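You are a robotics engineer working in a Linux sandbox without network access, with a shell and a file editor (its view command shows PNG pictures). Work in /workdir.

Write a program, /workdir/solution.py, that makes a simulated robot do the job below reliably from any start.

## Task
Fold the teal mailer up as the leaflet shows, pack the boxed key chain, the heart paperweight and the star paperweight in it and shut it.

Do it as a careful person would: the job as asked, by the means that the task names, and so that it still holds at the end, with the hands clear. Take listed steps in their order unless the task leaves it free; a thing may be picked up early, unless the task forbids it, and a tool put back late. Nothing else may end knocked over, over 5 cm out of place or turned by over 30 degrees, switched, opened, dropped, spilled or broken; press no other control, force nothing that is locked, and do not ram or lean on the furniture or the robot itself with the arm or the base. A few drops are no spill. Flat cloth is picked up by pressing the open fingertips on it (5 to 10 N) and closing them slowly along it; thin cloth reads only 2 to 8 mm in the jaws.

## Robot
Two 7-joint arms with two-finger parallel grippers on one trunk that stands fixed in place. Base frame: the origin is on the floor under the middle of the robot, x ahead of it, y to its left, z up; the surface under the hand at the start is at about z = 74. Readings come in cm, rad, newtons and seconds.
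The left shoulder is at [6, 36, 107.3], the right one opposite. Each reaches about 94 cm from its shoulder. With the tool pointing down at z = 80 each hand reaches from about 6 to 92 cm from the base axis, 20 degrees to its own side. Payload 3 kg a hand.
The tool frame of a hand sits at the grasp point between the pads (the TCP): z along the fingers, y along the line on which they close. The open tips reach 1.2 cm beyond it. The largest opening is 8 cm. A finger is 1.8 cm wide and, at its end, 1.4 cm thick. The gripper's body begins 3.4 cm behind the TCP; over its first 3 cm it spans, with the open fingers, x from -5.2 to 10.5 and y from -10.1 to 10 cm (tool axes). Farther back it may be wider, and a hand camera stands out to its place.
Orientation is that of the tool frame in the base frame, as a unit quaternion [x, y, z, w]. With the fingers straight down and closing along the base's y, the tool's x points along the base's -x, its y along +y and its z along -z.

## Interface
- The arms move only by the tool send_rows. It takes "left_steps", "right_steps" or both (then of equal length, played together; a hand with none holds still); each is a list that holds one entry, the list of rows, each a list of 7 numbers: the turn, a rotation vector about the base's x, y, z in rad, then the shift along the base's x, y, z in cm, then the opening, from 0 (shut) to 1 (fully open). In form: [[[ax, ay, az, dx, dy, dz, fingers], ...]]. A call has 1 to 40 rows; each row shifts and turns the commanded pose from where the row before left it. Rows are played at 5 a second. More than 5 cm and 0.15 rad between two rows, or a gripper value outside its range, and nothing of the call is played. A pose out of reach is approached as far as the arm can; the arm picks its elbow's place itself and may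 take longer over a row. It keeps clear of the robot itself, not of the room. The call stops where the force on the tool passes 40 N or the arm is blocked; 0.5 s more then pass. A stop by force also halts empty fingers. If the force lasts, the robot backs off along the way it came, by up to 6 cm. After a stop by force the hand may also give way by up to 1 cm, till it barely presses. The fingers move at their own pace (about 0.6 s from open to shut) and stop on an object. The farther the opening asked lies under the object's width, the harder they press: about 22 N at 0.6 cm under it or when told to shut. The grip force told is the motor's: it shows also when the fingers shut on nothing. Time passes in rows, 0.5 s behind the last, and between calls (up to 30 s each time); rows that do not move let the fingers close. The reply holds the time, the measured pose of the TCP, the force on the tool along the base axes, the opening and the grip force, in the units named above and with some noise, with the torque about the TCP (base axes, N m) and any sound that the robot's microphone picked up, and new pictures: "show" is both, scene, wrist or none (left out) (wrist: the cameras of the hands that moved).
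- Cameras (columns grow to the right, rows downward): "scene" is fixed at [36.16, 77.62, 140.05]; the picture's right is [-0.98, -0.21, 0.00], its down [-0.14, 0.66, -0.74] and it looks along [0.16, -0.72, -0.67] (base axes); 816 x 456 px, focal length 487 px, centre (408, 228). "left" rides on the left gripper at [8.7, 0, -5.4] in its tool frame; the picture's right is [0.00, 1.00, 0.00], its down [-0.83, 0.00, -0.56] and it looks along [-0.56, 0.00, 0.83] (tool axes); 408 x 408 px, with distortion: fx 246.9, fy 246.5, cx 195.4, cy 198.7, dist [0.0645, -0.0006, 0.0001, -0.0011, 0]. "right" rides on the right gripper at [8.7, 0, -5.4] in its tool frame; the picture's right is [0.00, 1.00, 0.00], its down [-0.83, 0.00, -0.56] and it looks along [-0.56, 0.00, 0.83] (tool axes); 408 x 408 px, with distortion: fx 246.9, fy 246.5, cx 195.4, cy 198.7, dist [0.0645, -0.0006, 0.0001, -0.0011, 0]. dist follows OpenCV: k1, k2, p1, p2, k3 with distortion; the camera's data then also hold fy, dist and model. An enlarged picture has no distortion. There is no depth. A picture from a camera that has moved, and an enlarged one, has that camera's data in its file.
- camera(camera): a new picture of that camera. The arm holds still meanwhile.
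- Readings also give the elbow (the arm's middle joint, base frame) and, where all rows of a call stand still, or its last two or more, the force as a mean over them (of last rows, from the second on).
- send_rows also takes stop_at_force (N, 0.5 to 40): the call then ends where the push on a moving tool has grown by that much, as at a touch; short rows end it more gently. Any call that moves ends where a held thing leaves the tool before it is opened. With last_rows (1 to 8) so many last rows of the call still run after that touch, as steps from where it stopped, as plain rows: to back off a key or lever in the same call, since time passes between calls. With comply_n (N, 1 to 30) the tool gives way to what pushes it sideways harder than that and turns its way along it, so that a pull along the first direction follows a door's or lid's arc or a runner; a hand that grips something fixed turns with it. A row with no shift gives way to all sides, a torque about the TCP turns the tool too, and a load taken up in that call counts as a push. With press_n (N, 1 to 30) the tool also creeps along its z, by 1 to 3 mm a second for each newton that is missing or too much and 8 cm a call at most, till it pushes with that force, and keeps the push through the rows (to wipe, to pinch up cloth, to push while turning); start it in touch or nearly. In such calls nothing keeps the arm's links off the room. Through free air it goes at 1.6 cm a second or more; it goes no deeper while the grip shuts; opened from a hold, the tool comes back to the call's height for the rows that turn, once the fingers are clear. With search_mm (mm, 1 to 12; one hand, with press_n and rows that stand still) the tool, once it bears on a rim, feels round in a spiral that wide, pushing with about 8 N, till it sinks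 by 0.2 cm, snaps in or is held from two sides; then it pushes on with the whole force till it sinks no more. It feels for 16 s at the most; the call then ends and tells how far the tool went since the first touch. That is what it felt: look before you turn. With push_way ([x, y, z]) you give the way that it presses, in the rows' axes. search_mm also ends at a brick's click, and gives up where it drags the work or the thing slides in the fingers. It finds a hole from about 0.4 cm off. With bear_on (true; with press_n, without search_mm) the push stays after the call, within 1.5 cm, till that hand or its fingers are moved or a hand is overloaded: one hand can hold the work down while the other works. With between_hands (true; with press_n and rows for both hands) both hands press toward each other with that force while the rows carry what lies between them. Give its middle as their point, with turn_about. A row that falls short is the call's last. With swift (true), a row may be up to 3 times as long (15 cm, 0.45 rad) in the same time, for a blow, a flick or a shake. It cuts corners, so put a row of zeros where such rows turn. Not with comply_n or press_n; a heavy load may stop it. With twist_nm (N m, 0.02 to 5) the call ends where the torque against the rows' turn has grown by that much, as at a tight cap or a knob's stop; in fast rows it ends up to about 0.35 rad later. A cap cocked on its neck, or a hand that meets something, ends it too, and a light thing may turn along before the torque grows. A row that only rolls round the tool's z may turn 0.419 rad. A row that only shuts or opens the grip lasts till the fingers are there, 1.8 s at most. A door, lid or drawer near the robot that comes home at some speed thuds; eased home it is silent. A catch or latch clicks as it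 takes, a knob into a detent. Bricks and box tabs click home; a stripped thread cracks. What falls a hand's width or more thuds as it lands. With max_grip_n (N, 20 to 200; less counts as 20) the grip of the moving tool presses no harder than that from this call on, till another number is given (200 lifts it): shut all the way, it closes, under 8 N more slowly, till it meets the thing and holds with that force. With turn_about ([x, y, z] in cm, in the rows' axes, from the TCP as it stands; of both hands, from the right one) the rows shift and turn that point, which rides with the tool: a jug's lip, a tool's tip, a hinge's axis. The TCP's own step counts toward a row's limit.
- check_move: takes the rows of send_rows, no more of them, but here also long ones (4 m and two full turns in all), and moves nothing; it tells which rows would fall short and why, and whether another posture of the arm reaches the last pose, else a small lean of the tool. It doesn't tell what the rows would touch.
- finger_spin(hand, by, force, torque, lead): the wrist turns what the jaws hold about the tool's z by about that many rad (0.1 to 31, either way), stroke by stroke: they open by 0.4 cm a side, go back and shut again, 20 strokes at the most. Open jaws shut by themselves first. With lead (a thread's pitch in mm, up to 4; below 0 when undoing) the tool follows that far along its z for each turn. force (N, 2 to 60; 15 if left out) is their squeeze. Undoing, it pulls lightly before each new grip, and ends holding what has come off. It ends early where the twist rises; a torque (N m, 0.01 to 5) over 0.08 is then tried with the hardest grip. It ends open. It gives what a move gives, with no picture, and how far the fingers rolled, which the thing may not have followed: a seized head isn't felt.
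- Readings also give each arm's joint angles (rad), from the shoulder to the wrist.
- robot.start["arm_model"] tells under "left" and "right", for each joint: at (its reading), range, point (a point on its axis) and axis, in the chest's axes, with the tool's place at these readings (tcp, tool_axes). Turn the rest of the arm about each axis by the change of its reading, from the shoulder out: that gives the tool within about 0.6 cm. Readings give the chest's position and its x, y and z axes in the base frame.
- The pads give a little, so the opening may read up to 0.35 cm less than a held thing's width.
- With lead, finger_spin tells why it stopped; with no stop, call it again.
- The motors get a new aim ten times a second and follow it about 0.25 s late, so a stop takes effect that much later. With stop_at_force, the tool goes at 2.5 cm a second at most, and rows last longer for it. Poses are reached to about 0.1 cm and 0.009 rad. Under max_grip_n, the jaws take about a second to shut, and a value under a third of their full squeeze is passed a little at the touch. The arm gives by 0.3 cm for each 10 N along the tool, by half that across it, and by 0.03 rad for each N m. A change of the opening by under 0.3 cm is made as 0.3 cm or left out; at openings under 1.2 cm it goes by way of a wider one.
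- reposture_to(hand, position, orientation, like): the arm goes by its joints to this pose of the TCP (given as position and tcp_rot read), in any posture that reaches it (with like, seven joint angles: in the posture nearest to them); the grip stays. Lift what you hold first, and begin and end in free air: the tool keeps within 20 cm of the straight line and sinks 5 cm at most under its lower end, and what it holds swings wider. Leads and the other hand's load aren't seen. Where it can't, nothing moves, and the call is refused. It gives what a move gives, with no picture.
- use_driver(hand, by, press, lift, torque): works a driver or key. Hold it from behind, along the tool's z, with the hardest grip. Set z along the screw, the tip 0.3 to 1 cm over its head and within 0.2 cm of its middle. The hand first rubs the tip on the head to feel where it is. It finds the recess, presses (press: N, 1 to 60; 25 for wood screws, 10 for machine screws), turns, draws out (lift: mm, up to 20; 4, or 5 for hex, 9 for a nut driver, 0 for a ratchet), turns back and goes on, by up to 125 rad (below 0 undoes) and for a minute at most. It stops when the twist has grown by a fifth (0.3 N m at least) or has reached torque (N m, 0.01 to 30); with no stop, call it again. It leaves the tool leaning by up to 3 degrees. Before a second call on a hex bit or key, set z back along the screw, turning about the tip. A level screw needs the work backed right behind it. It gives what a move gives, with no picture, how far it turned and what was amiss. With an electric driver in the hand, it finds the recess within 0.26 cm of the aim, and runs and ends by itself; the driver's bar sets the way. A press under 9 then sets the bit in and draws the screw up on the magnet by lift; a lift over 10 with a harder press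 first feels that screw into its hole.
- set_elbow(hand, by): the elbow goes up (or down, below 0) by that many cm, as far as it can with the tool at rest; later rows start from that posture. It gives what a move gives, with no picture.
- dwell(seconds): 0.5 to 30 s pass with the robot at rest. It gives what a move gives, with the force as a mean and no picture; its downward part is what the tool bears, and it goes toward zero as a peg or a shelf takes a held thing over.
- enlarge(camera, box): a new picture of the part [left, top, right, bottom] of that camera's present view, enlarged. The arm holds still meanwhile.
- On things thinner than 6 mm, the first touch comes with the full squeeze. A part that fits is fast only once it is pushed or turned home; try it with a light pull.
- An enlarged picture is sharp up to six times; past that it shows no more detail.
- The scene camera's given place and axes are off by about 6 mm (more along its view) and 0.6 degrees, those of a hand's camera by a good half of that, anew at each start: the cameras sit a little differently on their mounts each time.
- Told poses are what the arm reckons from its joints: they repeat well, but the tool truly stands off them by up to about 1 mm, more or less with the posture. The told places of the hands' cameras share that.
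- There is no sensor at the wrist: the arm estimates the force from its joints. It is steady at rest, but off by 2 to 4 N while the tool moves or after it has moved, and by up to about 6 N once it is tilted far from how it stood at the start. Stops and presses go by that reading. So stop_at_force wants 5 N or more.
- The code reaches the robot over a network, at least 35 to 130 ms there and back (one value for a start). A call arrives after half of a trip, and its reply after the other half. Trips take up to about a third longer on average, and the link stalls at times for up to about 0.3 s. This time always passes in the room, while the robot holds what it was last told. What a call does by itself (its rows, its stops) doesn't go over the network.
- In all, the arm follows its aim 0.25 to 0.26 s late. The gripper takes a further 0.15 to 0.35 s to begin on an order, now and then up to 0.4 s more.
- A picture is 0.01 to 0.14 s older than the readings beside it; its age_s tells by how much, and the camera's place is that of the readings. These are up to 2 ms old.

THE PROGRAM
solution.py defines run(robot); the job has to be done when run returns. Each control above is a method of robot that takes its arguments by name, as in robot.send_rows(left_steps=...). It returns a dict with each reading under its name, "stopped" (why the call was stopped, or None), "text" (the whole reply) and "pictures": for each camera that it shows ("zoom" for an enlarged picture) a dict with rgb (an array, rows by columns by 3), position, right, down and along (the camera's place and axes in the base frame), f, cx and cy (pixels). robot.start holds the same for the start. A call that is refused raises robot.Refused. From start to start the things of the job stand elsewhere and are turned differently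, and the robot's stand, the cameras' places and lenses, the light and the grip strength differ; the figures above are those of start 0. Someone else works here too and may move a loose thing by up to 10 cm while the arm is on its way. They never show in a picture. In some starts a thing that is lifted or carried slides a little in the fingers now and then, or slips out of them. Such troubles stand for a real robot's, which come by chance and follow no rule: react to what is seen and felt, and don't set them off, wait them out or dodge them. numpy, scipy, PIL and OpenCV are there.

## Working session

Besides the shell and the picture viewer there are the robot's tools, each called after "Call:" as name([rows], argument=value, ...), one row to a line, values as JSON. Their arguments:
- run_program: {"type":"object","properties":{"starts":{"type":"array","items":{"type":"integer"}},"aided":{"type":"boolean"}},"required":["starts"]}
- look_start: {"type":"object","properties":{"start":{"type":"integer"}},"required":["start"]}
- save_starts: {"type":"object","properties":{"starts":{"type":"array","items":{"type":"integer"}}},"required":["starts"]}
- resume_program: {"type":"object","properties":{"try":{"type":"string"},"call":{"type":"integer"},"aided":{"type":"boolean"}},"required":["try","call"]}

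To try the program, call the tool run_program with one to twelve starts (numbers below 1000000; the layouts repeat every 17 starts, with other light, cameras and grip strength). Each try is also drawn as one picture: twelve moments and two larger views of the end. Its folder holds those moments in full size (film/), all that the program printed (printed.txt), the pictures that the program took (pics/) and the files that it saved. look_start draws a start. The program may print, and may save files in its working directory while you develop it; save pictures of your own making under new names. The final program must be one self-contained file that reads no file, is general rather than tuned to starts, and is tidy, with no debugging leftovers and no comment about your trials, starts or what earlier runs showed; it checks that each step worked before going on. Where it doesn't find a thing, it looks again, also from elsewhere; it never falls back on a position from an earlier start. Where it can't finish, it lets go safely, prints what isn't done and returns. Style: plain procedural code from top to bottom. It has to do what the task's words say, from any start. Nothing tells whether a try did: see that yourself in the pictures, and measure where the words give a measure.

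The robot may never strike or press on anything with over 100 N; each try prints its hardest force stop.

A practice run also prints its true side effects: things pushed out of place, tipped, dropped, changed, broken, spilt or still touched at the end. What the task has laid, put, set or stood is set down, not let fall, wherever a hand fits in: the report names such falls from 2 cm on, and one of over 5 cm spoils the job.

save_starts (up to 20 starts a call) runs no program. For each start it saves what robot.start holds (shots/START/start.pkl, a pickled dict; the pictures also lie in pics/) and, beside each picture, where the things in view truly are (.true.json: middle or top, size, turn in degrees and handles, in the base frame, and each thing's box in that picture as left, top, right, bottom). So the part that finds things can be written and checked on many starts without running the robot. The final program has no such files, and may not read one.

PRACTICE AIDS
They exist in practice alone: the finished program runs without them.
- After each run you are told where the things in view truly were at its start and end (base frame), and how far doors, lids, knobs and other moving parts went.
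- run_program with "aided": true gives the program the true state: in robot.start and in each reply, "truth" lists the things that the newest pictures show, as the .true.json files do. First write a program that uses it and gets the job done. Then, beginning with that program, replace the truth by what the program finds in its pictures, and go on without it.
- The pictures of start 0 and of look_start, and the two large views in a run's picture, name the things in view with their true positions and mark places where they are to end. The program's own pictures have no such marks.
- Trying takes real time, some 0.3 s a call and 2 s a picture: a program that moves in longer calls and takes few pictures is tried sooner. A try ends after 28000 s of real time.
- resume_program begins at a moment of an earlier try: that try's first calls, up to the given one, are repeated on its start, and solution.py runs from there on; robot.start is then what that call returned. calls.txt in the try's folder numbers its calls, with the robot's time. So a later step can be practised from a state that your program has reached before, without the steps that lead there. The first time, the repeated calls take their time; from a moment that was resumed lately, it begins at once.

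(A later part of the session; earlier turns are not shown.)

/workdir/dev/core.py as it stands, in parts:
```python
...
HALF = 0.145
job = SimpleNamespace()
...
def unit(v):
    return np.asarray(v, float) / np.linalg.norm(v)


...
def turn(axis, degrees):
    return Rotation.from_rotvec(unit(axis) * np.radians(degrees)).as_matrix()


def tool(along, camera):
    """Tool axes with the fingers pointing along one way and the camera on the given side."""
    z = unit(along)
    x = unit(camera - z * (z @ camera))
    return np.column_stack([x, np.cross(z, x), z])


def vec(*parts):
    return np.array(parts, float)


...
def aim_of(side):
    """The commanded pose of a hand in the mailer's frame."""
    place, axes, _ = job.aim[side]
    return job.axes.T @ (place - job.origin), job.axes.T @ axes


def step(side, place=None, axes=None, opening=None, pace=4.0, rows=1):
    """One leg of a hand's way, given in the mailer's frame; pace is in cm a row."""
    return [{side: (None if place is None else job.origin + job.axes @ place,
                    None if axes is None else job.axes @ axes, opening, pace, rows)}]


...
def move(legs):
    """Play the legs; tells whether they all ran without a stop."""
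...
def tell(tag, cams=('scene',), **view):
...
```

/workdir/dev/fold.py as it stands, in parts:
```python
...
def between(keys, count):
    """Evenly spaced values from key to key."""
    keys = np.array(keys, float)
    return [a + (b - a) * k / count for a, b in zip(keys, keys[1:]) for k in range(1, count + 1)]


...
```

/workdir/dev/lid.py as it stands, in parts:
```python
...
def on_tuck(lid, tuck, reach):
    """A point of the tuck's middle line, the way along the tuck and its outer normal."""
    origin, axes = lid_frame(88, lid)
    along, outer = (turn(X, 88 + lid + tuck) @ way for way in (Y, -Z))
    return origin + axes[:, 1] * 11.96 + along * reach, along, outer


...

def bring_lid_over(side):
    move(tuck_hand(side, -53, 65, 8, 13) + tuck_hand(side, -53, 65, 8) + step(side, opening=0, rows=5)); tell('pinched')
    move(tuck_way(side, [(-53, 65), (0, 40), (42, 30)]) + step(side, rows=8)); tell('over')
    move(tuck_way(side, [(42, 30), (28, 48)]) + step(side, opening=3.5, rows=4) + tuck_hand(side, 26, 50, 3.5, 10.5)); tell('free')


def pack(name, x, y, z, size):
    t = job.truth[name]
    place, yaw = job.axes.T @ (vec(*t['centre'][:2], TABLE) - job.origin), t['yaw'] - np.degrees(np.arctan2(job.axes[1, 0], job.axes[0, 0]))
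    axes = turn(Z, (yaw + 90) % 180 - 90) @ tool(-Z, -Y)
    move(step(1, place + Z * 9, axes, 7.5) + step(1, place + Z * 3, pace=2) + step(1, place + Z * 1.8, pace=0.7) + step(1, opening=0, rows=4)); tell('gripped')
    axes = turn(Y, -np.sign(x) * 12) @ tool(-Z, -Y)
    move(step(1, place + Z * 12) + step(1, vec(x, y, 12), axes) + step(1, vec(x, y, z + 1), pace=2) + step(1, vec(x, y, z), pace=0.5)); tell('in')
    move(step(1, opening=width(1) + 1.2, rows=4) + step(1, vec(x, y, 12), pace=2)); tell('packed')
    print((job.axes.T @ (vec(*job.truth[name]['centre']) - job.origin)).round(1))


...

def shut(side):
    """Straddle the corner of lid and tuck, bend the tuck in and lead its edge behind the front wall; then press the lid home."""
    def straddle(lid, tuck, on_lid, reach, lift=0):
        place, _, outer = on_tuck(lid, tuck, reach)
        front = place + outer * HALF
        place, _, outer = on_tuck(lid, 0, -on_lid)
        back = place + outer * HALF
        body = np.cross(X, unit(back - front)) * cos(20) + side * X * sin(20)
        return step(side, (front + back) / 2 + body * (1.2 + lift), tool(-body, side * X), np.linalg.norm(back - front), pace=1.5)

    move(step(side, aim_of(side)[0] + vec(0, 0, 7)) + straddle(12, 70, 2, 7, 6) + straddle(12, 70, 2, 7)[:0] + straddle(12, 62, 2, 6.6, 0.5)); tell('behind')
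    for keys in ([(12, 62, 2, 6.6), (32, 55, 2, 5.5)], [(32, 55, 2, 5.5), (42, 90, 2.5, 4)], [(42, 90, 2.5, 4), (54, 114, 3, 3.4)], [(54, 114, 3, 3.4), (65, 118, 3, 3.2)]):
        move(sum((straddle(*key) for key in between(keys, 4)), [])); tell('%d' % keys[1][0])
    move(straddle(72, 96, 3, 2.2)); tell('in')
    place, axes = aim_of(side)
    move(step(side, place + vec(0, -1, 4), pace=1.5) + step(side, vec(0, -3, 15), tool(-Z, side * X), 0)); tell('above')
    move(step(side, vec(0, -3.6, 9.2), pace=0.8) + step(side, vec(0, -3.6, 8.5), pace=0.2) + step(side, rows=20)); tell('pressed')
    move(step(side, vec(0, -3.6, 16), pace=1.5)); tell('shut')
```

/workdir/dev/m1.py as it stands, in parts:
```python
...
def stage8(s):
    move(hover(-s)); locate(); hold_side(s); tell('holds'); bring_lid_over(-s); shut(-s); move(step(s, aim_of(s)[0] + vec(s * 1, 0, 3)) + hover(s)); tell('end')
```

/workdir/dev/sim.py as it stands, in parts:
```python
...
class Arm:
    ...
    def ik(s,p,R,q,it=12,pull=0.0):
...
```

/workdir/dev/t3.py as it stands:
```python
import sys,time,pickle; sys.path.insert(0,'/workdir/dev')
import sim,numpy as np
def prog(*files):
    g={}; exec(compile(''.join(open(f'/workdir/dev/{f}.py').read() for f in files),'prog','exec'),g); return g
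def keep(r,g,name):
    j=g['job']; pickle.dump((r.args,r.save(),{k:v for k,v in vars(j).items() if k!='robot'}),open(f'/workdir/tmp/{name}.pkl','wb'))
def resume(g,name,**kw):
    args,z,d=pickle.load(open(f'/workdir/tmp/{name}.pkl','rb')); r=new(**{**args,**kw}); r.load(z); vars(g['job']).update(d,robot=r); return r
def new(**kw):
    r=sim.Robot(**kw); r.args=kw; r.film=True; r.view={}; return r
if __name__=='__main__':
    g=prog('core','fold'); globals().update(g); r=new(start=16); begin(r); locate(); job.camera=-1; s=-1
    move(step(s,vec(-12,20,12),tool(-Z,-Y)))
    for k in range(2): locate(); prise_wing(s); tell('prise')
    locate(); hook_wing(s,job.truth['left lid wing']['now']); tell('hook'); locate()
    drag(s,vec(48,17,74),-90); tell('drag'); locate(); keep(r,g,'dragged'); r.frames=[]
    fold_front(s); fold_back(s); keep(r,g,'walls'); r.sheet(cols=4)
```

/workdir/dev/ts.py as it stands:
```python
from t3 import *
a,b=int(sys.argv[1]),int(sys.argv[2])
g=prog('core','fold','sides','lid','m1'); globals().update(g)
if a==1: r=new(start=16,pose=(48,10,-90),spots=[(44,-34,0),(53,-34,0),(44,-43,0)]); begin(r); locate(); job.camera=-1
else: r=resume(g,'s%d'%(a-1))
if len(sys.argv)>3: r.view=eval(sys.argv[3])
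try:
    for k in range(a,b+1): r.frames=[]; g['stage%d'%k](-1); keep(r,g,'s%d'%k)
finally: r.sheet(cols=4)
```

```bash
cd /workdir/dev; cat sim.py; cat sheet.py ortho.py o2.py layouts.py
```

```text
"""Own replica of the mailer job (development only)."""
import numpy as np, mujoco, pickle, cv2, sys
from scipy.spatial.transform import Rotation as Rot
from scipy.spatial import ConvexHull
sys.path.insert(0,'/workdir/dev')
from layouts import truth as layout
T=0.145
def ext(P,z0=-T,z1=T): return [(x,y,z) for x,y in P for z in (z0,z1)]
def rect(x0,x1,y0,y1): return [(x0,y0),(x1,y0),(x1,y1),(x0,y1)]
def panels():
    """name,parent,hinge point,axis,crease length,polygons (flat frame)"""
    P=[('front wall','base',(0,-6.15),(-1,0,0),19.2,[rect(-9.6,-1,-13.5,-6.2),rect(1,9.6,-13.5,-6.2),rect(-1,1,-12.5,-6.2)]),
       ('back wall','base',(0,6.15),(1,0,0),19.2,[rect(-9.6,9.6,6.2,13.4)]),
       ('lid','back wall',(0,13.44),(1,0,0),17.4,[rect(-8.68,8.68,13.5,25.38)]),
       ('tuck flap','lid',(0,25.4),(1,0,0),16.4,[rect(-8.2,8.2,25.45,30.05),rect(-6.2,6.2,30.05,32.05)]+[[(t*8.2,30.05),(t*7.6,31.45),(t*6.2,32.05),(t*6.2,30.05)] for t in (-1,1)])]
    for s,n in ((-1,'left'),(1,'right')):
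        m=lambda Q,t=1:[(s*x,t*y) for x,y in Q]; ax=(0,-s,0)
        ear=[[(9.6,13.3),(12.9,13.0),(15.25,11.65),(9.6,11.65)],rect(9.6,15.25,6.9,11.65),[(15.25,6.9),(14.8,6.5),(9.6,6.5),(9.6,6.9)]]
        P+=[(n+' front ear','front wall',(s*9.5,0),ax,6.9,[m(e,-1) for e in ear]),(n+' back ear','back wall',(s*9.5,0),ax,6.9,[m(e) for e in ear]),
            (n+' lid wing','lid',(s*8.68,0),ax,11,[m([(8.72,13.75),(9.5,13.8),(11,14.5),(12.2,15.3),(13.5,16.7),(15.05,18.8),(8.72,18.8)]),m(rect(8.72,15.05,18.8,22.45)),m([(15.05,22.45),(8.72,24.7),(8.72,22.45)])]),
            (n+' outer wall','base',(s*9.82,0),ax,12.5,[m(rect(9.87,17.12,-6.28,6.28))]),
            (n+' wall top',n+' outer wall',(s*17.15,0),ax,12.2,[m(rect(17.17,17.78,-5.95,5.95))]),
            (n+' inner wall',n+' wall top',(s*17.8,0),ax,11.7,[m([(17.83,-5.85),(24.9,-5.55),(24.9,5.55),(17.83,5.85)])])]
    return P
BASE=[rect(-8.95,8.95,-6.1,6.1)]+[[(s*x,y) for x,y in r] for s in (-1,1) for r in (rect(9.45,9.77,-6.1,6.1),rect(8.95,9.45,-1.95,1.95),rect(8.95,9.45,4.5,6.1),rect(8.95,9.45,-6.1,-4.5))]
def box(x0,x1,y0,y1,z0,z1): return ext(rect(x0,x1,y0,y1),z0,z1)
def cyl(r,z0,z1,cx=0,cy=0): return ext([(cx+r*np.cos(a),cy+r*np.sin(a)) for a in np.arange(10)*np.pi/5],z0,z1)
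HAND={'palm':box(-2.0,2.0,-10.1,10.1,-3.5,-3.4)+box(-2.6,2.6,-10.2,10.2,-5,-4.5)+box(-3.15,3.15,-10.2,10.2,-8.5,-6.5)+box(-3.15,3.15,-8,8,-10,-9.9),
      'cam':box(6.8,10.3,-2.3,2.3,-8.5,-5.4)+box(7.2,8.2,-2.3,2.3,-4.4,-4.3),'bump':box(-5.3,-2,-1.6,1.6,-8,-4.7),'bracket':box(2,8,-1.5,1.5,-9.5,-6.5),'wrist':cyl(4.6,-27,-10)}
ITEMS={'boxed key chain':(5.2,8,.03),'heart paperweight':(4.6,4.4,.06),'star paperweight':(4.8,4.5,.05)}
class Arm:
    def __init__(s,am,chest):
        s.at=np.array(am['at']); s.rng=np.array(am['range']); s.P=np.array(am['point'])+chest; s.A=np.array(am['axis']); s.A/=np.linalg.norm(s.A,axis=1)[:,None]
        s.tcp=np.array(am['tcp'])+chest; s.R0=Rot.from_matrix(np.array(am['tool_axes']).T).as_matrix()
        s.K=np.array([[[0,-a[2],a[1]],[a[2],0,-a[0]],[-a[1],a[0],0]] for a in s.A]); s.KK=s.K@s.K; s.q=s.at.copy()
    def fk(s,q):
        R=np.eye(3); t=np.zeros(3); P=np.zeros((7,3)); A=np.zeros((7,3)); d=q-s.at
        Q=np.eye(3)+np.sin(d)[:,None,None]*s.K+(1-np.cos(d))[:,None,None]*s.KK
        for i in range(7):
            P[i]=R@s.P[i]+t; A[i]=R@s.A[i]; R=R@Q[i]; t=P[i]-R@s.P[i]
        return R@s.tcp+t,R@s.R0,P,A
    def ik(s,p,R,q,it=12,pull=0.0):
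        q=q.copy()
        for k in range(it):
            x,X,P,A=s.fk(q); e=np.r_[(p-x)/100,Rot.from_matrix(R@X.T).as_rotvec()*.3]
            if np.abs(e).max()<2e-4 and (k or not pull): break
            J=np.vstack([np.cross(A,x-P).T/100,A.T*.3]); w=np.ones(7)
            for _ in range(3):
                Jw=J*w; G=Jw.T@np.linalg.inv(Jw@Jw.T+1e-4*np.eye(6)); dq=w*(G@e)
                if k==0 and pull: z=pull*(s.at-q)*w; dq+=z-w*(G@(J@z))
                dq*=min(1,.3/max(1e-9,np.abs(dq).max())); bad=(q+dq<s.rng[:,0])|(q+dq>s.rng[:,1])
                if not (bad&(w>0)).any(): break
                w[bad]=0
            q=np.clip(q+dq,*s.rng.T)
        x,X,P,A=s.fk(q); return q,np.linalg.norm(p-x),np.linalg.norm(Rot.from_matrix(R@X.T).as_rotvec())
    def balls(s,q):
        x,X,P,A=s.fk(q); z=X[:,2]; B=[]
        seg=lambda a,b,r,n:[B.append([*(a+(b-a)*t),r]) for t in np.linspace(0,1,n)]
        seg(P[0],P[2],7,4); seg(P[3]-A[3]*5,P[3]+A[3]*5,7,2); f=A[4]*np.sign(A[4]@(P[4]-P[3]))
        seg(P[4]-f*28,P[4]-f*10,6,4); seg(P[5]-A[5]*2,P[5]+A[5]*2,5.5,2); seg(x-z*25,x-z*13,5,4)
        for y in (-7,-3.5,0,3.5,7): B.append([*(x+X@[0,y,-6.6]),3.3])
        B.append([*(x+X@[8.5,0,-6]),2.7]); B.append([*(x+X@[0,0,-1]),1.8])
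        return np.array(B)
class Robot:
    class Refused(Exception): pass
    def __init__(s,start=16,pose=None,mu=.55,grip=32,items=True,stiff=1.0,spots=None):
        st=pickle.load(open(f'/workdir/shots/{start%17}/start.pkl','rb')); L=layout(start%17); s.L=L
        s.arm={h:Arm(st['arm_model'][h],np.array(st['chest position'])) for h in ('left','right')}
        c=pose or (*L['teal mailer']['centre'][:2],L['teal mailer']['yaw']); s.meshes=[]; s.V={}
        def geom(name,V,cls,extra=''):
            V=np.array(V,float); s.V[name]=V; lo,hi=V.min(0),V.max(0)
            if len(V)==8 and np.all(np.isclose(V,lo)|np.isclose(V,hi)):
                return f'<geom name="{name}" class="{cls}" type="box" pos="{f3((lo+hi)/200)}" size="{f3((hi-lo)/200)}" {extra}/>'
            s.meshes.append(f'<mesh name="{name}" vertex="{f3(V.ravel()/100)}"/>'); return f'<geom name="{name}" class="{cls}" type="mesh" mesh="{name}" {extra}/>'
        f3=lambda v:' '.join('%.6g'%x for x in v); s.P=panels()
        def kids(n):
            return ''.join(f'<body name="{a}"><joint name="{a}" pos="{hp[0]/100} {hp[1]/100} 0" axis="{f3(ax)}" armature="2e-5" damping="0.002" solreffriction="0.004 1" solimpfriction="0.99 0.999 0.001" frictionloss="0.01"/>'+''.join(geom(f'{a}#{i}',ext(q),'card') for i,q in enumerate(Q))+kids(a)+'</body>' for a,b,hp,ax,l,Q in s.P if b==n)
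        X=f'<body name="base" pos="{c[0]/100} {c[1]/100} {.74+T/100}" euler="0 0 {c[2]}"><freejoint/>'+''.join(geom(f'base#{i}',ext(q),'card') for i,q in enumerate(BASE))+kids('base')+'</body>'
        eq=act=''; s.items=[n for n in ITEMS if n in L] if items else []
        for n in s.items:
            a,b,m=ITEMS[n]; t=L[n] if not spots else dict(centre=spots[s.items.index(n)][:2],yaw=spots[s.items.index(n)][2]); X+=f'<body name="{n}" pos="{t["centre"][0]/100} {t["centre"][1]/100} .748" euler="0 0 {t["yaw"]}"><freejoint/>'+geom(n+'#0',box(-a/2,a/2,-b/2,b/2,-.8,.8),'item',f'mass="{m}"')+'</body>'
        for h in s.arm:
            ps=f'pos="{f3(np.array(st[h+"_position"])/100)}" quat="0 0 1 0"'
            X+=f'<body name="{h} aim" mocap="true" {ps}/><body name="{h}" gravcomp="1" {ps}><freejoint/><inertial pos="0 0 0" mass="2" diaginertia=".022 .022 .022"/>'+''.join(geom(f'{h} {k}#0',v,'hand') for k,v in HAND.items())
            for t,k in ((1,'a'),(-1,'b')):
                X+=f'<body name="{h} {k}" gravcomp="1"><inertial pos="0 0 0" mass=".05" diaginertia="1e-5 1e-5 1e-5"/><joint name="{h} {k}" type="slide" axis="0 {t} 0" range="0 .04" armature=".3"/>'+geom(f'{h} tip#{k}',box(-.9,.9,0,1.4*t,-.7,1.2),'hand')+geom(f'{h} shank#{k}',box(-.9,.9,.15*t,1.4*t,-.7,-.69)+box(-1.05,1.05,.15*t,2.6*t,-3.4,-3.39),'hand')+'</body>'
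                act+=f'<position name="{h} {k}" joint="{h} {k}" kp="4800" kv="60" forcerange="-{grip} {grip}"/>'
            X+='</body>'; eq+=f'<weld body1="{h} aim" body2="{h}" solref="-750 -36" solimp="0.5 0.5 0.01"/><joint joint1="{h} a" joint2="{h} b" solref="0.004 1" solimp="0.99 0.999 0.001"/>'
        xml=f'''<mujoco><option timestep="0.002" integrator="implicitfast" cone="elliptic" impratio="20" iterations="30"><flag multiccd="enable"/></option><default><geom friction="{mu} .005 .0001" solref="0.005 1" solimp="0.99 0.999 0.0003"/>
        <default class="card"><geom density="150" contype="1" conaffinity="3"/></default><default class="item"><geom contype="1" conaffinity="3"/></default><default class="hand"><geom contype="2" conaffinity="1" density="0"/></default></default>
        <asset>{''.join(s.meshes)}</asset><worldbody><geom name="table#0" type="plane" size="2 2 .1" pos="0 0 .74" contype="1" conaffinity="3" friction=".48 .005 .0001"/>{X}</worldbody><equality>{eq}</equality><actuator>{act}</actuator></mujoco>'''
        m=s.m=mujoco.MjModel.from_xml_string(xml); d=s.d=mujoco.MjData(m)
        s.N=[p[0] for p in s.P]; s.j=np.array([m.joint(n).id for n in s.N]); s.qa=m.jnt_qposadr[s.j]; s.da=m.jnt_dofadr[s.j]
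        s.ks=np.array([p[4] for p in s.P])*1.15e-4*stiff; s.ref=np.zeros(16); s.top=np.zeros(16); s.sg=np.zeros(16)
        s.gn=[m.geom(i).name for i in range(m.ngeom)]; s.ishand=np.array([n.startswith(('left ','right ')) and n.split()[1].split('#')[0] in (*HAND,'tip','shank') for n in s.gn])
        s.p={h:np.array(st[h+'_position']) for h in s.arm}; s.R={h:Rot.from_quat([0,1,0,0]) for h in s.arm}; s.g={h:8. for h in s.arm}; s.gw=dict(s.g); s.gq={h:[] for h in s.arm}
        for h in s.arm:
            for k in 'ab': d.joint(f'{h} {k}').qpos=.04; d.actuator(f'{h} {k}').ctrl=.04
        s.mid={h:m.body(h+' aim').mocapid[0] for h in s.arm}; s.bid={h:m.body(h).id for h in s.arm}
        s.ai={h:[m.actuator(f'{h} {k}').id for k in 'ab'] for h in s.arm}
        a=np.radians(c[2]); s.leaf=dict(centre=[c[0]-9*np.sin(a)+37.5,c[1]+9*np.cos(a)],yaw=90,size=[50,19,26.5])
        s.hits={}; s.notes={}; s.calls=0; s.frames=[]; s.pull=0.02
        for _ in range(10): s.tick()
        s.start={**st,**s.reply(None)}; s.start['pictures']={}
    def crease(s):
        th=np.degrees(s.d.qpos[s.qa]); s.top=np.maximum(s.top,np.abs(th)); r=s.ref
        tg=.6*np.sign(th)*np.maximum(0,np.abs(th)-14); grow=((tg>r)&(th>14)&(th>r+14))|((tg<r)&(th<-14)&(th<r-14))
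        r[grow]+=(tg-r)[grow]*.01/.8
        r[:]=np.where((r>0)&(th<r-31),th+31,r); r[:]=np.where((r<0)&(th>r+31),th-31,r)
        k=s.ks*np.interp(s.top,[24,35,50,70],[3.8,2.6,1.6,1]); m=s.m
        for i in (7,13):
            if th[i]>85 and th[i:i+3].sum()>268 and s.sg[i]==0: s.sg[i]=1; s.heard='heard: click, click'
            if s.sg[i]: r[i:i+3]=90; k[i:i+3]=.05
        m.jnt_stiffness[s.j]=k*57.3; m.qpos_spring[s.qa]=np.radians(r); m.dof_frictionloss[s.da]=s.ks*np.interp(s.top,[5,30],[2,8])
    def tick(s):
        s.crease(); d=s.d
        for h in s.arm:
            q=s.gq[h]
            while q and q[0][0]<=d.time: s.g[h]=q.pop(0)[1]
            s.gw[h]+=np.clip((s.g[h] if s.g[h]>0 else -1.5)-s.gw[h],-.13,.13); d.ctrl[s.ai[h]]=s.gw[h]/200
        mujoco.mj_step(s.m,d,5)
    def watch(s):
        d=s.d; f=np.zeros(6)
        for i in range(d.ncon):
            a,b=d.contact.geom[i]
            if s.ishand[a] or s.ishand[b]:
                if s.ishand[b]: a,b=b,a
                mujoco.mj_contactForce(s.m,d,i,f)
                if f[0]>.02: k=(s.gn[a].split('#')[0],s.gn[b].split('#')[0]); s.hits[k]=max(s.hits.get(k,0),f[0])
        B={h:a.balls(a.q) for h,a in s.arm.items()}; l,r=B['left'],B['right']
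        s.low('arms',(np.linalg.norm(l[:,None,:3]-r[None,:,:3],axis=2)-l[:,None,3]-r[None,:,3]).min())
        for h,b in B.items():
            s.low(h[0]+' table',(b[:-11,2]-b[:-11,3]).min()-74); a=s.arm[h]; mg=np.minimum(a.q-a.rng[:,0],a.rng[:,1]-a.q); s.low(h[0]+' q%d'%(mg.argmin()+1),mg.min()*10)
            if s.leaf:
                t=s.leaf; u=Rot.from_euler('z',-t['yaw'],degrees=True).apply(b[:,:3]-[*t['centre'][:2],74]); w,dp,H=max(t['size'][:2])/2,min(t['size'][:2])/2,t['size'][2]
                if t['size'][0]<t['size'][1]: u=u[:,[1,0,2]]
                y=np.abs(u[:,1]); n=np.array([H,dp])/np.hypot(H,dp); gap=np.maximum((y-dp)*n[0]+u[:,2]*n[1],u[:,2]-H)
                s.low(h[0]+' leaflet',(np.hypot(np.maximum(np.abs(u[:,0])-w,0),np.maximum(gap,0))-b[:,3]).min())
    def contacts(s,least=.3):
        d=s.d; f=np.zeros(6); out={}; R=d.body('base').xmat.reshape(3,3)
        for i in range(d.ncon):
            a,b=d.contact.geom[i]; mujoco.mj_contactForce(s.m,d,i,f)
            if f[0]>least and 'table' not in s.gn[a]: out.setdefault(s.gn[a]+' | '+s.gn[b],[]).append('%.1f@%s'%(f[0],np.round(R.T@(d.contact.pos[i]-d.body('base').xpos)*100,2).tolist()))
        return '\n'.join('   '+k+' '+' '.join(v[:3]) for k,v in out.items())
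    def low(s,k,v): s.notes[k]=min(s.notes.get(k,99),v)
    def report(s):
        t=' '.join(f'{a[0].upper()}.{a.split()[1]}>{b.replace("left ","l ").replace("right ","r ")}:{f:.0f}' for (a,b),f in s.hits.items() if 'tip' not in a or 'table' in b)
        t+=' '+' '.join(f'[{k} {v:.1f}]' for k,v in s.notes.items() if v<(1.5 if ' q' in k else 3)); s.hits={}; s.notes={}; return t.strip()
    def force(s,h): return (s.d.xpos[s.bid[h]]-s.d.mocap_pos[s.mid[h]])*3000
    def truth(s):
        d=s.d; out=[]
        for n,b in [('teal mailer','base')]+[(n,n) for n in s.items]:
            R=d.body(b).xmat.reshape(3,3); out.append(dict(name=n,centre=np.round(d.body(b).xpos*100,2).tolist(),yaw=round(float(np.degrees(np.arctan2(R[1,0],R[0,0]))),1),tilt=round(np.degrees(np.arccos(min(1,R[2,2]))))))
        return out+[dict(name='teal mailer '+n,now=round(float(a),1)) for n,a in zip(s.N,np.degrees(d.qpos[s.qa]))]
    def reply(s,stop):
        d=s.d; r=dict(stopped=stop,text=s.__dict__.pop('heard',''),time_s=round(d.time,2),truth=s.truth(),pictures={})
        for h,a in s.arm.items():
            b=s.bid[h]; r[h+'_position']=np.round(d.xpos[b]*100,2).tolist(); r[h+'_tcp_rot']=list(d.xquat[b][[1,2,3,0]]); r[h+'_ft_force']=[round(float(x),1) for x in s.force(h)]; r[h+'_moment']=[0,0,0]
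            r[h+'_grip_width']=round(float(d.joint(h+' a').qpos[0]+d.joint(h+' b').qpos[0])*100,2); r[h+'_gripper_force']=round(float(abs(d.actuator_force[s.ai[h]].mean())),1); r[h+'_joint angles']=[round(float(x),3) for x in a.q]
        return r
    def aim(s,h,p,R): s.d.mocap_pos[s.mid[h]]=p/100; s.d.mocap_quat[s.mid[h]]=R.as_quat()[[3,0,1,2]]
    def wait(s,t):
        for i in range(int(round(t*100))):
            s.tick()
            if i%20==19: s.watch()
    def send_rows(s,left_steps=None,right_steps=None,show=None,stop_at_force=None,max_grip_n=None,**kw):
        assert not kw,kw
        rows={h:np.array(v[0],float) for h,v in (('left',left_steps),('right',right_steps)) if v}; s.calls+=1; stop=None; n=len(next(iter(rows.values())))
        for v in rows.values():
            if len(v)!=n or n>40 or np.linalg.norm(v[:,:3],axis=1).max()>.15 or np.linalg.norm(v[:,3:6],axis=1).max()>5 or v[:,6].min()<0 or v[:,6].max()>1: raise s.Refused('rows')
        F0={h:s.force(h) for h in rows}
        for i in range(n):
            W={}
            for h,v in rows.items():
                s.gq[h].append((s.d.time+.02,v[i,6]*8)); t=np.arange(1,21)[:,None]/20; p=s.p[h]+t*v[i,3:6]; R=Rot.from_rotvec(t*v[i,:3])*s.R[h]; W[h]=(p/100,R.as_quat()[:,[3,0,1,2]])
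                s.p[h]=p[-1]; s.R[h]=R[-1]; a=s.arm[h]
                if np.abs(v[i,:6]).max()>0:
                    a.q,e,er=a.ik(p[-1],R[-1].as_matrix(),a.q,pull=s.pull)
                    if e>.15 or er>.02: s.low(h[0]+' SHORT',-max(e,er*10))
            for k in range(20):
                for h,(p,q) in W.items(): s.d.mocap_pos[s.mid[h]]=p[k]; s.d.mocap_quat[s.mid[h]]=q[k]
                s.tick()
                if k%5==4 and any(np.linalg.norm(s.force(h))>40+150*np.linalg.norm(rows[h][i,3:6])/20 for h in rows): stop='force 40 N in row %d'%i; break
            s.watch()
            if stop: break
        if stop:
            for h in s.arm:
                b=s.bid[h]; s.p[h]=s.d.xpos[b]*100; s.R[h]=Rot.from_quat(s.d.xquat[b][[1,2,3,0]]); s.aim(h,s.p[h],s.R[h])
        s.wait(.6); return s.reply(stop)
    def dwell(s,seconds): s.wait(seconds); return s.reply(None)
    def camera(s,camera): s.wait(.1); return s.reply(None)
    def save(s):
        st=np.zeros(mujoco.mj_stateSize(s.m,mujoco.mjtState.mjSTATE_INTEGRATION)); mujoco.mj_getState(s.m,s.d,st,mujoco.mjtState.mjSTATE_INTEGRATION)
        return (st,s.ref.copy(),np.c_[s.top,s.sg],dict(s.p),dict(s.R),dict(s.g),dict(s.gw),{h:a.q.copy() for h,a in s.arm.items()})
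    def load(s,z):
        st,s.ref,s.top,s.p,s.R,s.g,s.gw,q=z; s.top,s.sg=s.top.T.copy(); mujoco.mj_setState(s.m,s.d,st,mujoco.mjtState.mjSTATE_INTEGRATION); s.crease(); mujoco.mj_forward(s.m,s.d)
        for h in q: s.arm[h].q=q[h]
        s.start={**s.start,**s.reply(None)}
    def draw(s,eye=(-40,-55,50),at=(0,4,6),size=(330,250),f=480,text=''):
        d=s.d; Rb=d.body('base').xmat.reshape(3,3); Z=Rot.from_euler('z',np.arctan2(Rb[1,0],Rb[0,0])).as_matrix(); c=d.body('base').xpos*[100,100,0]+[0,0,74]
        e=c+Z@eye; z=c+Z@at-e; z/=np.linalg.norm(z); x=np.cross(z,[0,0,1]); x/=np.linalg.norm(x); C=np.array([x,np.cross(z,x),z]); w,h=size
        im=np.full((h,w,3),(170,205,225),np.uint8); zb=np.zeros((h,w)); light=np.array([.3,-.5,.8])
        if not hasattr(s,'hull'): s.hull={n:ConvexHull(V).simplices for n,V in s.V.items()}
        for n,V in s.V.items():
            if 'wrist' in n: V=V.copy(); V[:,2]=np.maximum(V[:,2],-13)
            g=s.m.geom(n); b=g.bodyid[0]; Q=(V@d.xmat[b].reshape(3,3).T+d.xpos[b]*100-e)@C.T; U=Q[:,:2]/Q[:,2:]*f+[w/2,h/2]
            col=np.array((90,90,90) if 'tip' in n or 'cam' in n else (240,200,200) if s.ishand[g.id] and n[0]=='l' else (200,200,250) if s.ishand[g.id] else (60,60,220) if 'ear#' in n else (60,200,220) if 'wing' in n else (200,100,200) if 'paper' in n or 'key' in n else (220,160,60) if 'inner' in n or 'tuck' in n else (150,160,20))
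            for t in s.hull[n]:
                lo=np.maximum(U[t].min(0).astype(int),0); hi=np.minimum(U[t].max(0).astype(int)+2,[w,h])
                if (hi<=lo).any() or Q[t,2].min()<1: continue
                N=np.cross(Q[t[1]]-Q[t[0]],Q[t[2]]-Q[t[0]]); nn=np.linalg.norm(N); k=N@Q[t[0]]
                if nn<1e-9 or abs(k)<1e-9: continue
                mk=np.zeros((hi[1]-lo[1],hi[0]-lo[0]),np.uint8); cv2.fillConvexPoly(mk,np.round((U[t]-lo)*8).astype(np.int32),1,8,3)
                iz=np.clip((N[0]*(np.arange(lo[0],hi[0])[None]-w/2)/f+N[1]*(np.arange(lo[1],hi[1])[:,None]-h/2)/f+N[2])/k,1/Q[t,2].max(),1/Q[t,2].min())
                sl=np.s_[lo[1]:hi[1],lo[0]:hi[0]]; ok=(mk>0)&(iz>zb[sl]); zb[sl][ok]=iz[ok]; im[sl][ok]=col*(.45+.55*abs(N@C@Z@light)/nn)
        cv2.putText(im,text,(3,12),0,.42,(0,0,0)); return im
    def snap(s,text='',**kw): s.frames.append(s.draw(text=text,**kw))
    def sheet(s,fn='/workdir/tmp/a.png',cols=3):
        F=s.frames+[s.frames[0]*0]*(-len(s.frames)%cols); cv2.imwrite(fn,np.vstack([np.hstack(F[i:i+cols]) for i in range(0,len(F),cols)]))
import sys,glob,os
from PIL import Image,ImageDraw
# usage: sheet.py run cols width name...
run=sorted(glob.glob(f'/workdir/runs/{sys.argv[1]}*'))[-1]; cols=int(sys.argv[2]); w=int(sys.argv[3])
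fs=[]
for n in sys.argv[4:]:
    g=sorted(glob.glob(f'{run}/pics/{n}*.png')+glob.glob(f'{run}/{n}*.png'))
    fs+=g
ims=[Image.open(f).convert('RGB') for f in fs]
ims=[i.resize((w,int(w*i.size[1]/i.size[0])),Image.LANCZOS) for i in ims]
rows=[ims[i:i+cols] for i in range(0,len(ims),cols)]
Wd=Image.new('RGB',(w*cols,sum(max(i.size[1] for i in r) for r in rows)));y=0;k=0
for r in rows:
    for j,i in enumerate(r):
        ImageDraw.Draw(i).text((3,3),os.path.basename(fs[k]),fill=(255,0,0));k+=1
        Wd.paste(i,(j*w,y))
    y+=max(i.size[1] for i in r)
Wd.save('/workdir/tmp/a.png');print(len(fs),Wd.size)
import json,numpy as np,cv2
def load(f):
    c=json.load(open(f.replace('.png','.json'))); c['rgb']=cv2.imread(f)[:,:,::-1]
    for k in ('position','right','down','along'): c[k]=np.array(c[k],float)
    return c
def proj(c,P):
    d=P-c['position']; z=d@c['along']; x=d@c['right']/z; y=d@c['down']/z
    if 'dist' in c:
        k1,k2,p1,p2,k3=c['dist']; r=x*x+y*y; s=1+k1*r+k2*r*r+k3*r**3
        x,y=x*s+2*p1*x*y+p2*(r+2*x*x), y*s+p1*(r+2*y*y)+2*p2*x*y
    return np.stack([c['f']*x+c['cx'],c.get('fy',c['f'])*y+c['cy']],-1)
def ortho(c,ctr,yaw,box,res,z):
    xs=np.arange(box[0],box[1],1/res); ys=np.arange(box[3],box[2],-1/res); X,Y=np.meshgrid(xs,ys); a=np.radians(yaw)
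    P=np.stack([ctr[0]+X*np.cos(a)-Y*np.sin(a),ctr[1]+X*np.sin(a)+Y*np.cos(a),0*X+z],-1)
    uv=proj(c,P).astype(np.float32)
    return cv2.remap(np.ascontiguousarray(c['rgb']),uv[...,0],uv[...,1],cv2.INTER_CUBIC)
import pickle,numpy as np,cv2
from layouts import *
ims=[];k=1.9
for s in (0,2,4,6,7,8,9,10,11,13,14,15):
    st=pickle.load(open(f'/workdir/shots/{s}/start.pkl','rb')); p=st['pictures']['scene']
    yy,xx=np.meshgrid(65-np.arange(int(150*k))/k,115-np.arange(int(105*k))/k)
    d=np.stack([xx,yy,xx*0+74],-1)-p['position']; z=d@p['along']
    im=cv2.remap(p['rgb'][...,::-1].copy(),(d@p['right']/z*p['f']+p['cx']).astype('f4'),(d@p['down']/z*p['f']+p['cy']).astype('f4'),cv2.INTER_LINEAR)
    for x in (30,50,70,90): cv2.line(im,(0,int((115-x)*k)),(999,int((115-x)*k)),(0,0,255))
    for y in (-60,-40,-20,0,20,40): cv2.line(im,(int((65-y)*k),0),(int((65-y)*k),999),(0,0,255) if y else (255,0,0))
    cv2.putText(im,str(s),(3,14),0,0.5,(0,255,255)); ims.append(im); print(s,np.round(p['position']))
cv2.imwrite('/workdir/tmp/a.png',np.vstack([np.hstack(ims[i:i+4]) for i in range(0,12,4)]))
import json,glob,numpy as np,cv2
half=[(0,-13.5),(9.6,-13.5),(12.9,-13),(15.25,-11.65),(15.25,-6.4),(17.15,-6.28),(24.9,-5.55),(24.9,5.55),(17.15,6.28),(15.25,6.4),(15.25,11.65),(12.9,13),(9.5,13.6),(12.2,15.3),(15.05,18.8),(15.05,22.45),(8.7,24.7),(8.2,32.05),(0,32.05)]
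OUT=np.array(half+[(-x,y) for x,y in half[::-1]])
def truth(s):
    T={}
    for f in glob.glob(f'/workdir/shots/{s}/pics/*.true.json'):
        for t in json.load(open(f))['things']: T[t['name']]=t
    return T
if __name__=='__main__':
    ims=[];k=2.0
    for s in range(17):
        T=truth(s); im=np.full((int(85*k),int(120*k),3),255,np.uint8)
        px=lambda P:np.round(np.stack([(60-P[...,1])*k,(100-P[...,0])*k],-1)).astype(np.int32)
        for x in (30,50,70,90): cv2.line(im,tuple(map(int,px(np.array([x,60.])))),tuple(map(int,px(np.array([x,-60.])))),(225,225,225))
        for y in (-40,-20,0,20,40): cv2.line(im,tuple(map(int,px(np.array([15.,y])))),tuple(map(int,px(np.array([100.,y])))),(225,225,225) if y else (170,170,170))
        for n,t in T.items():
            if n.startswith('teal mailer ') or 'centre' not in t or 'size' not in t: continue
            a=np.radians(t.get('yaw',0)); R=np.array([[np.cos(a),-np.sin(a)],[np.sin(a),np.cos(a)]])
            P=OUT if n=='teal mailer' else np.array([(1,1),(1,-1),(-1,-1),(-1,1)])*np.array(t['size'][:2])/2
            cv2.polylines(im,[px(P@R.T+t['centre'][:2])],True,(120,120,0) if n=='teal mailer' else (0,0,255) if 'paperw' in n or 'key' in n else (0,0,0))
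        cv2.putText(im,str(s),(3,14),0,0.5,(0,0,0)); cv2.rectangle(im,(0,0),(im.shape[1]-1,im.shape[0]-1),(0,0,0)); ims.append(im)
        print(s,[(n[:5],t['centre'][:2]) for n,t in T.items() if not n.startswith('teal mailer') and 'centre' in t])
    ims+=[ims[0]*0]*3
    cv2.imwrite('/workdir/tmp/a.png',np.vstack([np.hstack(ims[i:i+5]) for i in range(0,20,5)]))
```

View /workdir/start0/pics/000_scene.png

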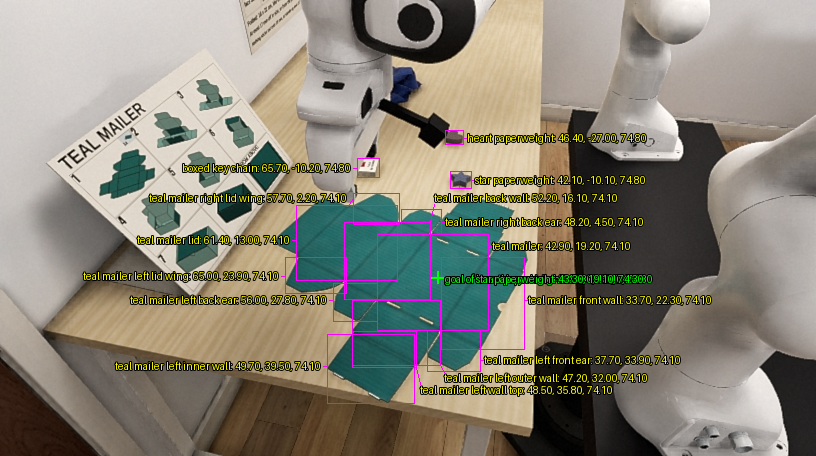

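```bash
cd /workdir/dev; python - <<'E'
s=open('lid.py').read()
a=s.index('def bring_lid_over'); b=s.index('def pack(')
s=s[:a]+s[b:]
a=s.index('def shut(')
s=s[:a]+'''def shut(side):
    """Straddle the corner of lid and tuck from the side, swing the lid over, lead the tuck in behind the front wall and press the lid home."""
    def straddle(lid, tuck, on_lid, reach, x=6.9):
        place, _, outer = on_tuck(lid, tuck, reach)
        front = place + outer * HALF
        place, _, outer = on_tuck(lid, 0, -on_lid)
        back = place + outer * HALF
        apex = np.cross(front - back, X)
        return step(side, (front + back) / 2 + unit(apex) * 0.9 + side * X * x, tool(-side * X, apex), np.linalg.norm(back - front), pace=2.5)

    def way(*keys):
        return sum((straddle(*key) for key in between(keys, 4)), [])

    move(straddle(-25, 25, 2.5, 5.5, 20) + straddle(-66, 25, 2.5, 5.5, 14) + straddle(-66, 25, 2.5, 5.5)); tell('behind')
    move(way((-66, 25, 2.5, 5.5), (-20, 40, 2.5, 5.5), (25, 60, 2.5, 5.5))); tell('25')
    move(way((25, 60, 2.5, 5.5), (40, 112, 3, 4.8))); tell('40')
    move(way((40, 112, 3, 4.8), (57, 116, 3, 4.6))); tell('57')
    move(way((57, 116, 3, 4.6), (66, 114, 3, 3.4))); tell('66')
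    move(way((66, 114, 3, 3.4), (72, 70, 3, 2.5), (87, 5, 3, 2))); tell('87')
    place, axes = aim_of(side)
    move(step(side, place + Z * 4, pace=1.5) + step(side, vec(side * 2, -3.8, 14), turn(Y, side * 25) @ axes.T.T @ np.eye(3) if 0 else turn(Y, side * 25) @ tool(-Z, -side * X), 0)); tell('above')
    move(step(side, vec(side * 2, -3.8, 9.4), pace=0.8) + step(side, vec(side * 2, -3.8, 8.6), pace=0.2) + step(side, rows=20)); tell('pressed')
    move(step(side, vec(side * 2, -3.8, 16), pace=1.5)); tell('shut')
'''
open('lid.py','w').write(s)
s=open('m1.py').read().replace('bring_lid_over(-s); ','')
open('m1.py','w').write(s)
E
time python ts.py 8 8 "dict(eye=(35,-50,35),at=(0,4,9))"
```

```text
#121 330 holds: d 0.0,0.0,0.1 0/0 |  | L 0,0,8 w7.00 R 0,0,0 w5.99 
#122 337 behind: d 0.0,0.0,0.1 0/0 |  | L 0,-0,8 w7.00 R 0,0,0 w7.90 [r q7 0.2]
#123 341 25: d 0.0,0.0,0.1 0/0 | B90 lid21 | L 0,-0,8 w7.00 R 0,0,0 w7.23 R.shank>lid:1 [r q7 0.2] [r SHORT -11.4] [r q2 0.0]
#124 343 40: d 0.1,-0.5,0.1 -2/0 | B85 lid41 tuck115 lw89 | L 0,0,8 w7.00 R 0,-1,1 w4.91 R.shank>r lid wing:13 [r SHORT -14.8] [r q2 0.0]
#125 344 57: d 0.1,-0.5,0.1 -2/0 | lid60 tuck118 | L 0,0,9 w7.00 R -1,-1,1 w4.55 [r SHORT -15.9] [r q2 0.0]
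#126 346 66: d 0.1,-0.5,0.1 -2/0 | lid69 tuck116 | L 0,0,9 w7.00 R -1,-2,2 w3.84 [r SHORT -15.8] [r q2 0.0]
#127 348 87: d 0.1,-0.5,0.1 -2/0 | F84 lid88 tuck88 | L 0,0,9 w7.00 R -0,-0,4 w5.00 R.shank>lid:2 R.palm>r outer wall:3 [r SHORT -14.5] [r q2 0.0]
#128 351 above: d 0.1,-0.5,0.1 -2/0 |  | L 0,0,8 w7.00 R 0,0,0 w-0.32 [r SHORT -14.2] [arms 2.8] [r q2 0.0]
#129 357 pressed: d 0.1,-0.5,0.1 -2/0 | F85 lid97 tuck81 | L 0,0,8 w7.00 R -0,-0,2 w-0.32 [r SHORT -12.7] [arms 1.2] [r q2 0.0]
#130 359 shut: d 0.1,-0.5,0.1 -2/0 |  | L 0,0,8 w7.00 R 0,0,0 w-0.32 [r SHORT -12.9] [arms 1.7] [r q2 0.0]
#131 362 end: d 0.1,-0.5,0.1 -2/0 |  | L 0,0,0 w7.00 R 0,0,0 w-0.32 [arms -3.2] [r q2 0.0]
real	0m17.789s
user	0m17.189s
sys	0m0.102s
```

View /workdir/tmp/a.png

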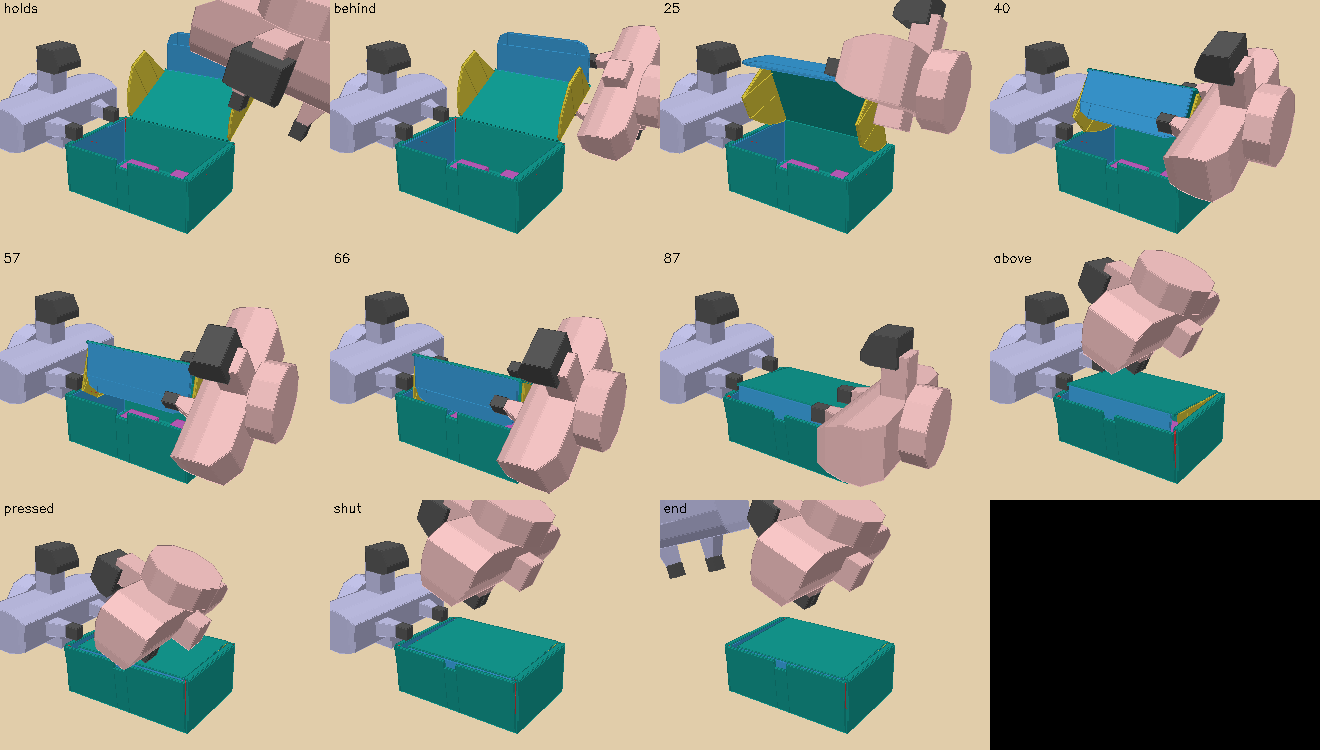

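```bash
cd /workdir/dev; cat > k2.py <<'E'
from t3 import *
g=prog('core','fold','sides','lid','m1'); globals().update(g)
r=resume(g,'s7')
from scipy.spatial.transform import Rotation as Rot
for h,side in (('right',1),('left',-1)):
  a=r.arm[h]; print(h,a.rng.round(2).tolist())
  for lean in (90,75):
    q=a.q.copy(); R0=job.axes@tool(-Z,-Y); 
    R1=job.axes@turn(Y,side*lean)@tool(-Z,-Y); p=job.origin+job.axes@vec(side*7,5,17)
    for t in np.linspace(0,1,10): q,e,er=a.ik(p,job.axes@turn(Y,side*lean*t)@tool(-Z,-Y),q,pull=0.02)
    print(lean,'camera front',q.round(2),round(e,2))
    for d in (1,-1):
      qq=q.copy(); out=[]
      for ang in range(10,270,10):
        qq,e,er=a.ik(p,job.axes@turn(Y,side*(lean-90))@turn(X,d*ang)@turn(Y,side*90)@tool(-Z,-Y),qq,pull=0.02)
        if qq[6]<a.rng[6,0]+.05 or qq[6]>a.rng[6,1]-.05: break
      print('  dir',d,'max',ang,qq.round(2))
E
python k2.py
```

```text
right [[-2.86, 2.86], [-1.73, 1.73], [-2.86, 2.86], [0.1, 3.04], [-2.86, 2.86], [-0.58, 3.12], [-3.65, 2.08]]
90 camera front [-0.81  1.52  1.34  2.22  0.81  0.27 -0.93] 0.01
  dir 1 max 180 [-0.87  1.73  1.33  2.27  0.22  0.17 -3.64]
  dir -1 max 190 [-0.39  0.76  0.84  2.14  1.63  0.97  2.08]
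75 camera front [-0.74  1.26  1.34  2.24  0.83  0.16 -0.75] 0.01
  dir 1 max 240 [-0.86  1.72  1.25  2.23 -0.92  0.19 -3.61]
  dir -1 max 180 [-0.52  0.8   1.07  2.17  1.46  0.57  2.06]
left [[-2.86, 2.86], [-1.73, 1.73], [-2.86, 2.86], [0.1, 3.04], [-2.86, 2.86], [-0.58, 3.12], [-3.65, 2.08]]
90 camera front [-0.47  0.52  0.45  2.29  1.42  1.4  -1.18] 0.0
  dir 1 max 140 [-0.51  0.53  0.49  2.3   1.41  1.38 -3.62]
  dir -1 max 260 [-1.1   1.5   1.45  2.04  2.71 -0.53  1.69]
75 camera front [-0.41  0.37  0.45  2.35  1.39  1.19 -1.07] 0.0
  dir 1 max 150 [-0.96  0.6   1.02  2.37  1.17  0.9  -3.61]
  dir -1 max 180 [-0.28  0.35  0.32  2.34  1.42  1.23  2.06]
```

```bash
cd /workdir/dev; python - <<'E'
s=open('lid.py').read()
a=s.index('def shut(')
s=s[:a]+'''def shut(side):
    """Swing the lid over from the side, straddle the corner of lid and tuck, lead the tuck in behind the front wall and press the lid home."""
    def pose(lid, on_lid, slant, opening, x=6.9, lean=90, pace=2.5):
        """The back finger is on the lid, on_lid cm from the corner; the line to the front finger makes the angle slant with the lid."""
        place, _, outer = on_tuck(lid, 0, -on_lid)
        across, apex = (turn(X, 88 + lid + slant) @ way for way in (Y, -Z))
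        axes = turn(Y, side * (lean - 90)) @ tool(-side * X, apex)
        return step(side, place + outer * HALF + across * opening / 2 + apex * 0.9 + side * X * x, axes, opening, pace)

    def way(*keys):
        return sum((pose(*key) for key in between(keys, 4)), [])

    move(pose(-20, 2, 80, 0, 21, 60, 4) + pose(-70, 3, 102, 0, 15, 90, 4) + pose(-78, 3, 110, 0, 12) + pose(-78, 3, 110, 0)); tell('behind')
    move(way((-78, 3, 110, 0), (-25, 2.5, 57, 0), (28, 1.8, 0, 0))); tell('28')
    move(pose(28, 1.8, 0, 5.1, pace=0.8) + step(side, rows=3)); tell('open')
    move(way((28, 1.8, 0, 5.1), (30, 1.8, 47, 5.1), (42, 4.2, 62, 5.1))); tell('42')
    move(way((42, 4.2, 62, 5.1), (57, 4.3, 62, 5.1))); tell('57')
    move(way((57, 4.3, 62, 5.1), (66, 5.1, 41, 5.1))); tell('66')
    move(way((66, 5.1, 41, 5.1), (76, 3.6, 16, 5.1, ), (86, 3.4, 6, 5.1))); tell('86')
    move(pose(92.5, 3.4, -0.5, 5.1, 6.9, 82, 0.3) + step(side, rows=25)); tell('pressed')
    move(step(side, aim_of(side)[0] + Z * 3, pace=1) + step(side, aim_of(side)[0] + vec(side * 9, 0, 4))); tell('shut')
'''
open('lid.py','w').write(s)
E
time python ts.py 8 8 "dict(eye=(-25,-50,35),at=(0,4,9))"
```

```text
#121 330 holds: d 0.0,0.0,0.1 0/0 |  | L 0,0,8 w7.00 R 0,0,0 w5.99 
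#122 336 behind: d 0.0,0.0,0.1 0/0 |  | L 0,-0,8 w7.00 R 3,-0,8 w-0.32 R.palm>table:44
#123 338 28: d 0.0,0.0,0.1 0/0 | B90 lid24 | L 0,-0,8 w7.00 R 0,1,0 w-0.32 R.shank>lid:1
#124 340 open: d 0.0,0.0,0.1 0/0 |  | L 0,-0,8 w7.00 R 0,0,0 w5.10 R.shank>lid:2
#125 344 42: d 0.0,-0.2,0.1 -1/0 | B84 lid47 tuck111 lw88 | L 0,1,8 w7.00 R -0,-1,1 w5.14 R.shank>lid:1
#126 345 57: d 0.0,-0.2,0.1 -1/0 | lid62 | L 0,1,8 w7.00 R -1,-2,1 w5.13 
#127 346 66: d 0.0,-0.2,0.1 -1/0 | lid70 tuck108 | L 0,1,8 w7.00 R -0,-3,2 w5.17 
#128 348 86: d 0.0,-0.2,0.1 -1/0 | F84 B90 lid83 tuck94 | L 0,0,8 w7.00 R 0,1,1 w5.12 R.shank>lid:2
#129 355 pressed: d 0.0,-0.2,0.1 -1/0 | lid91 tuck89 | L 0,0,8 w7.00 R -1,0,3 w5.10 
#130 357 shut: d 0.0,-0.2,0.1 -1/0 |  | L 0,0,8 w7.00 R 0,0,0 w5.10 
#131 360 end: d 0.0,-0.2,0.1 -1/0 |  | L 0,0,0 w7.00 R 0,0,0 w5.10 
real	0m19.110s
user	0m18.135s
sys	0m0.141s
```

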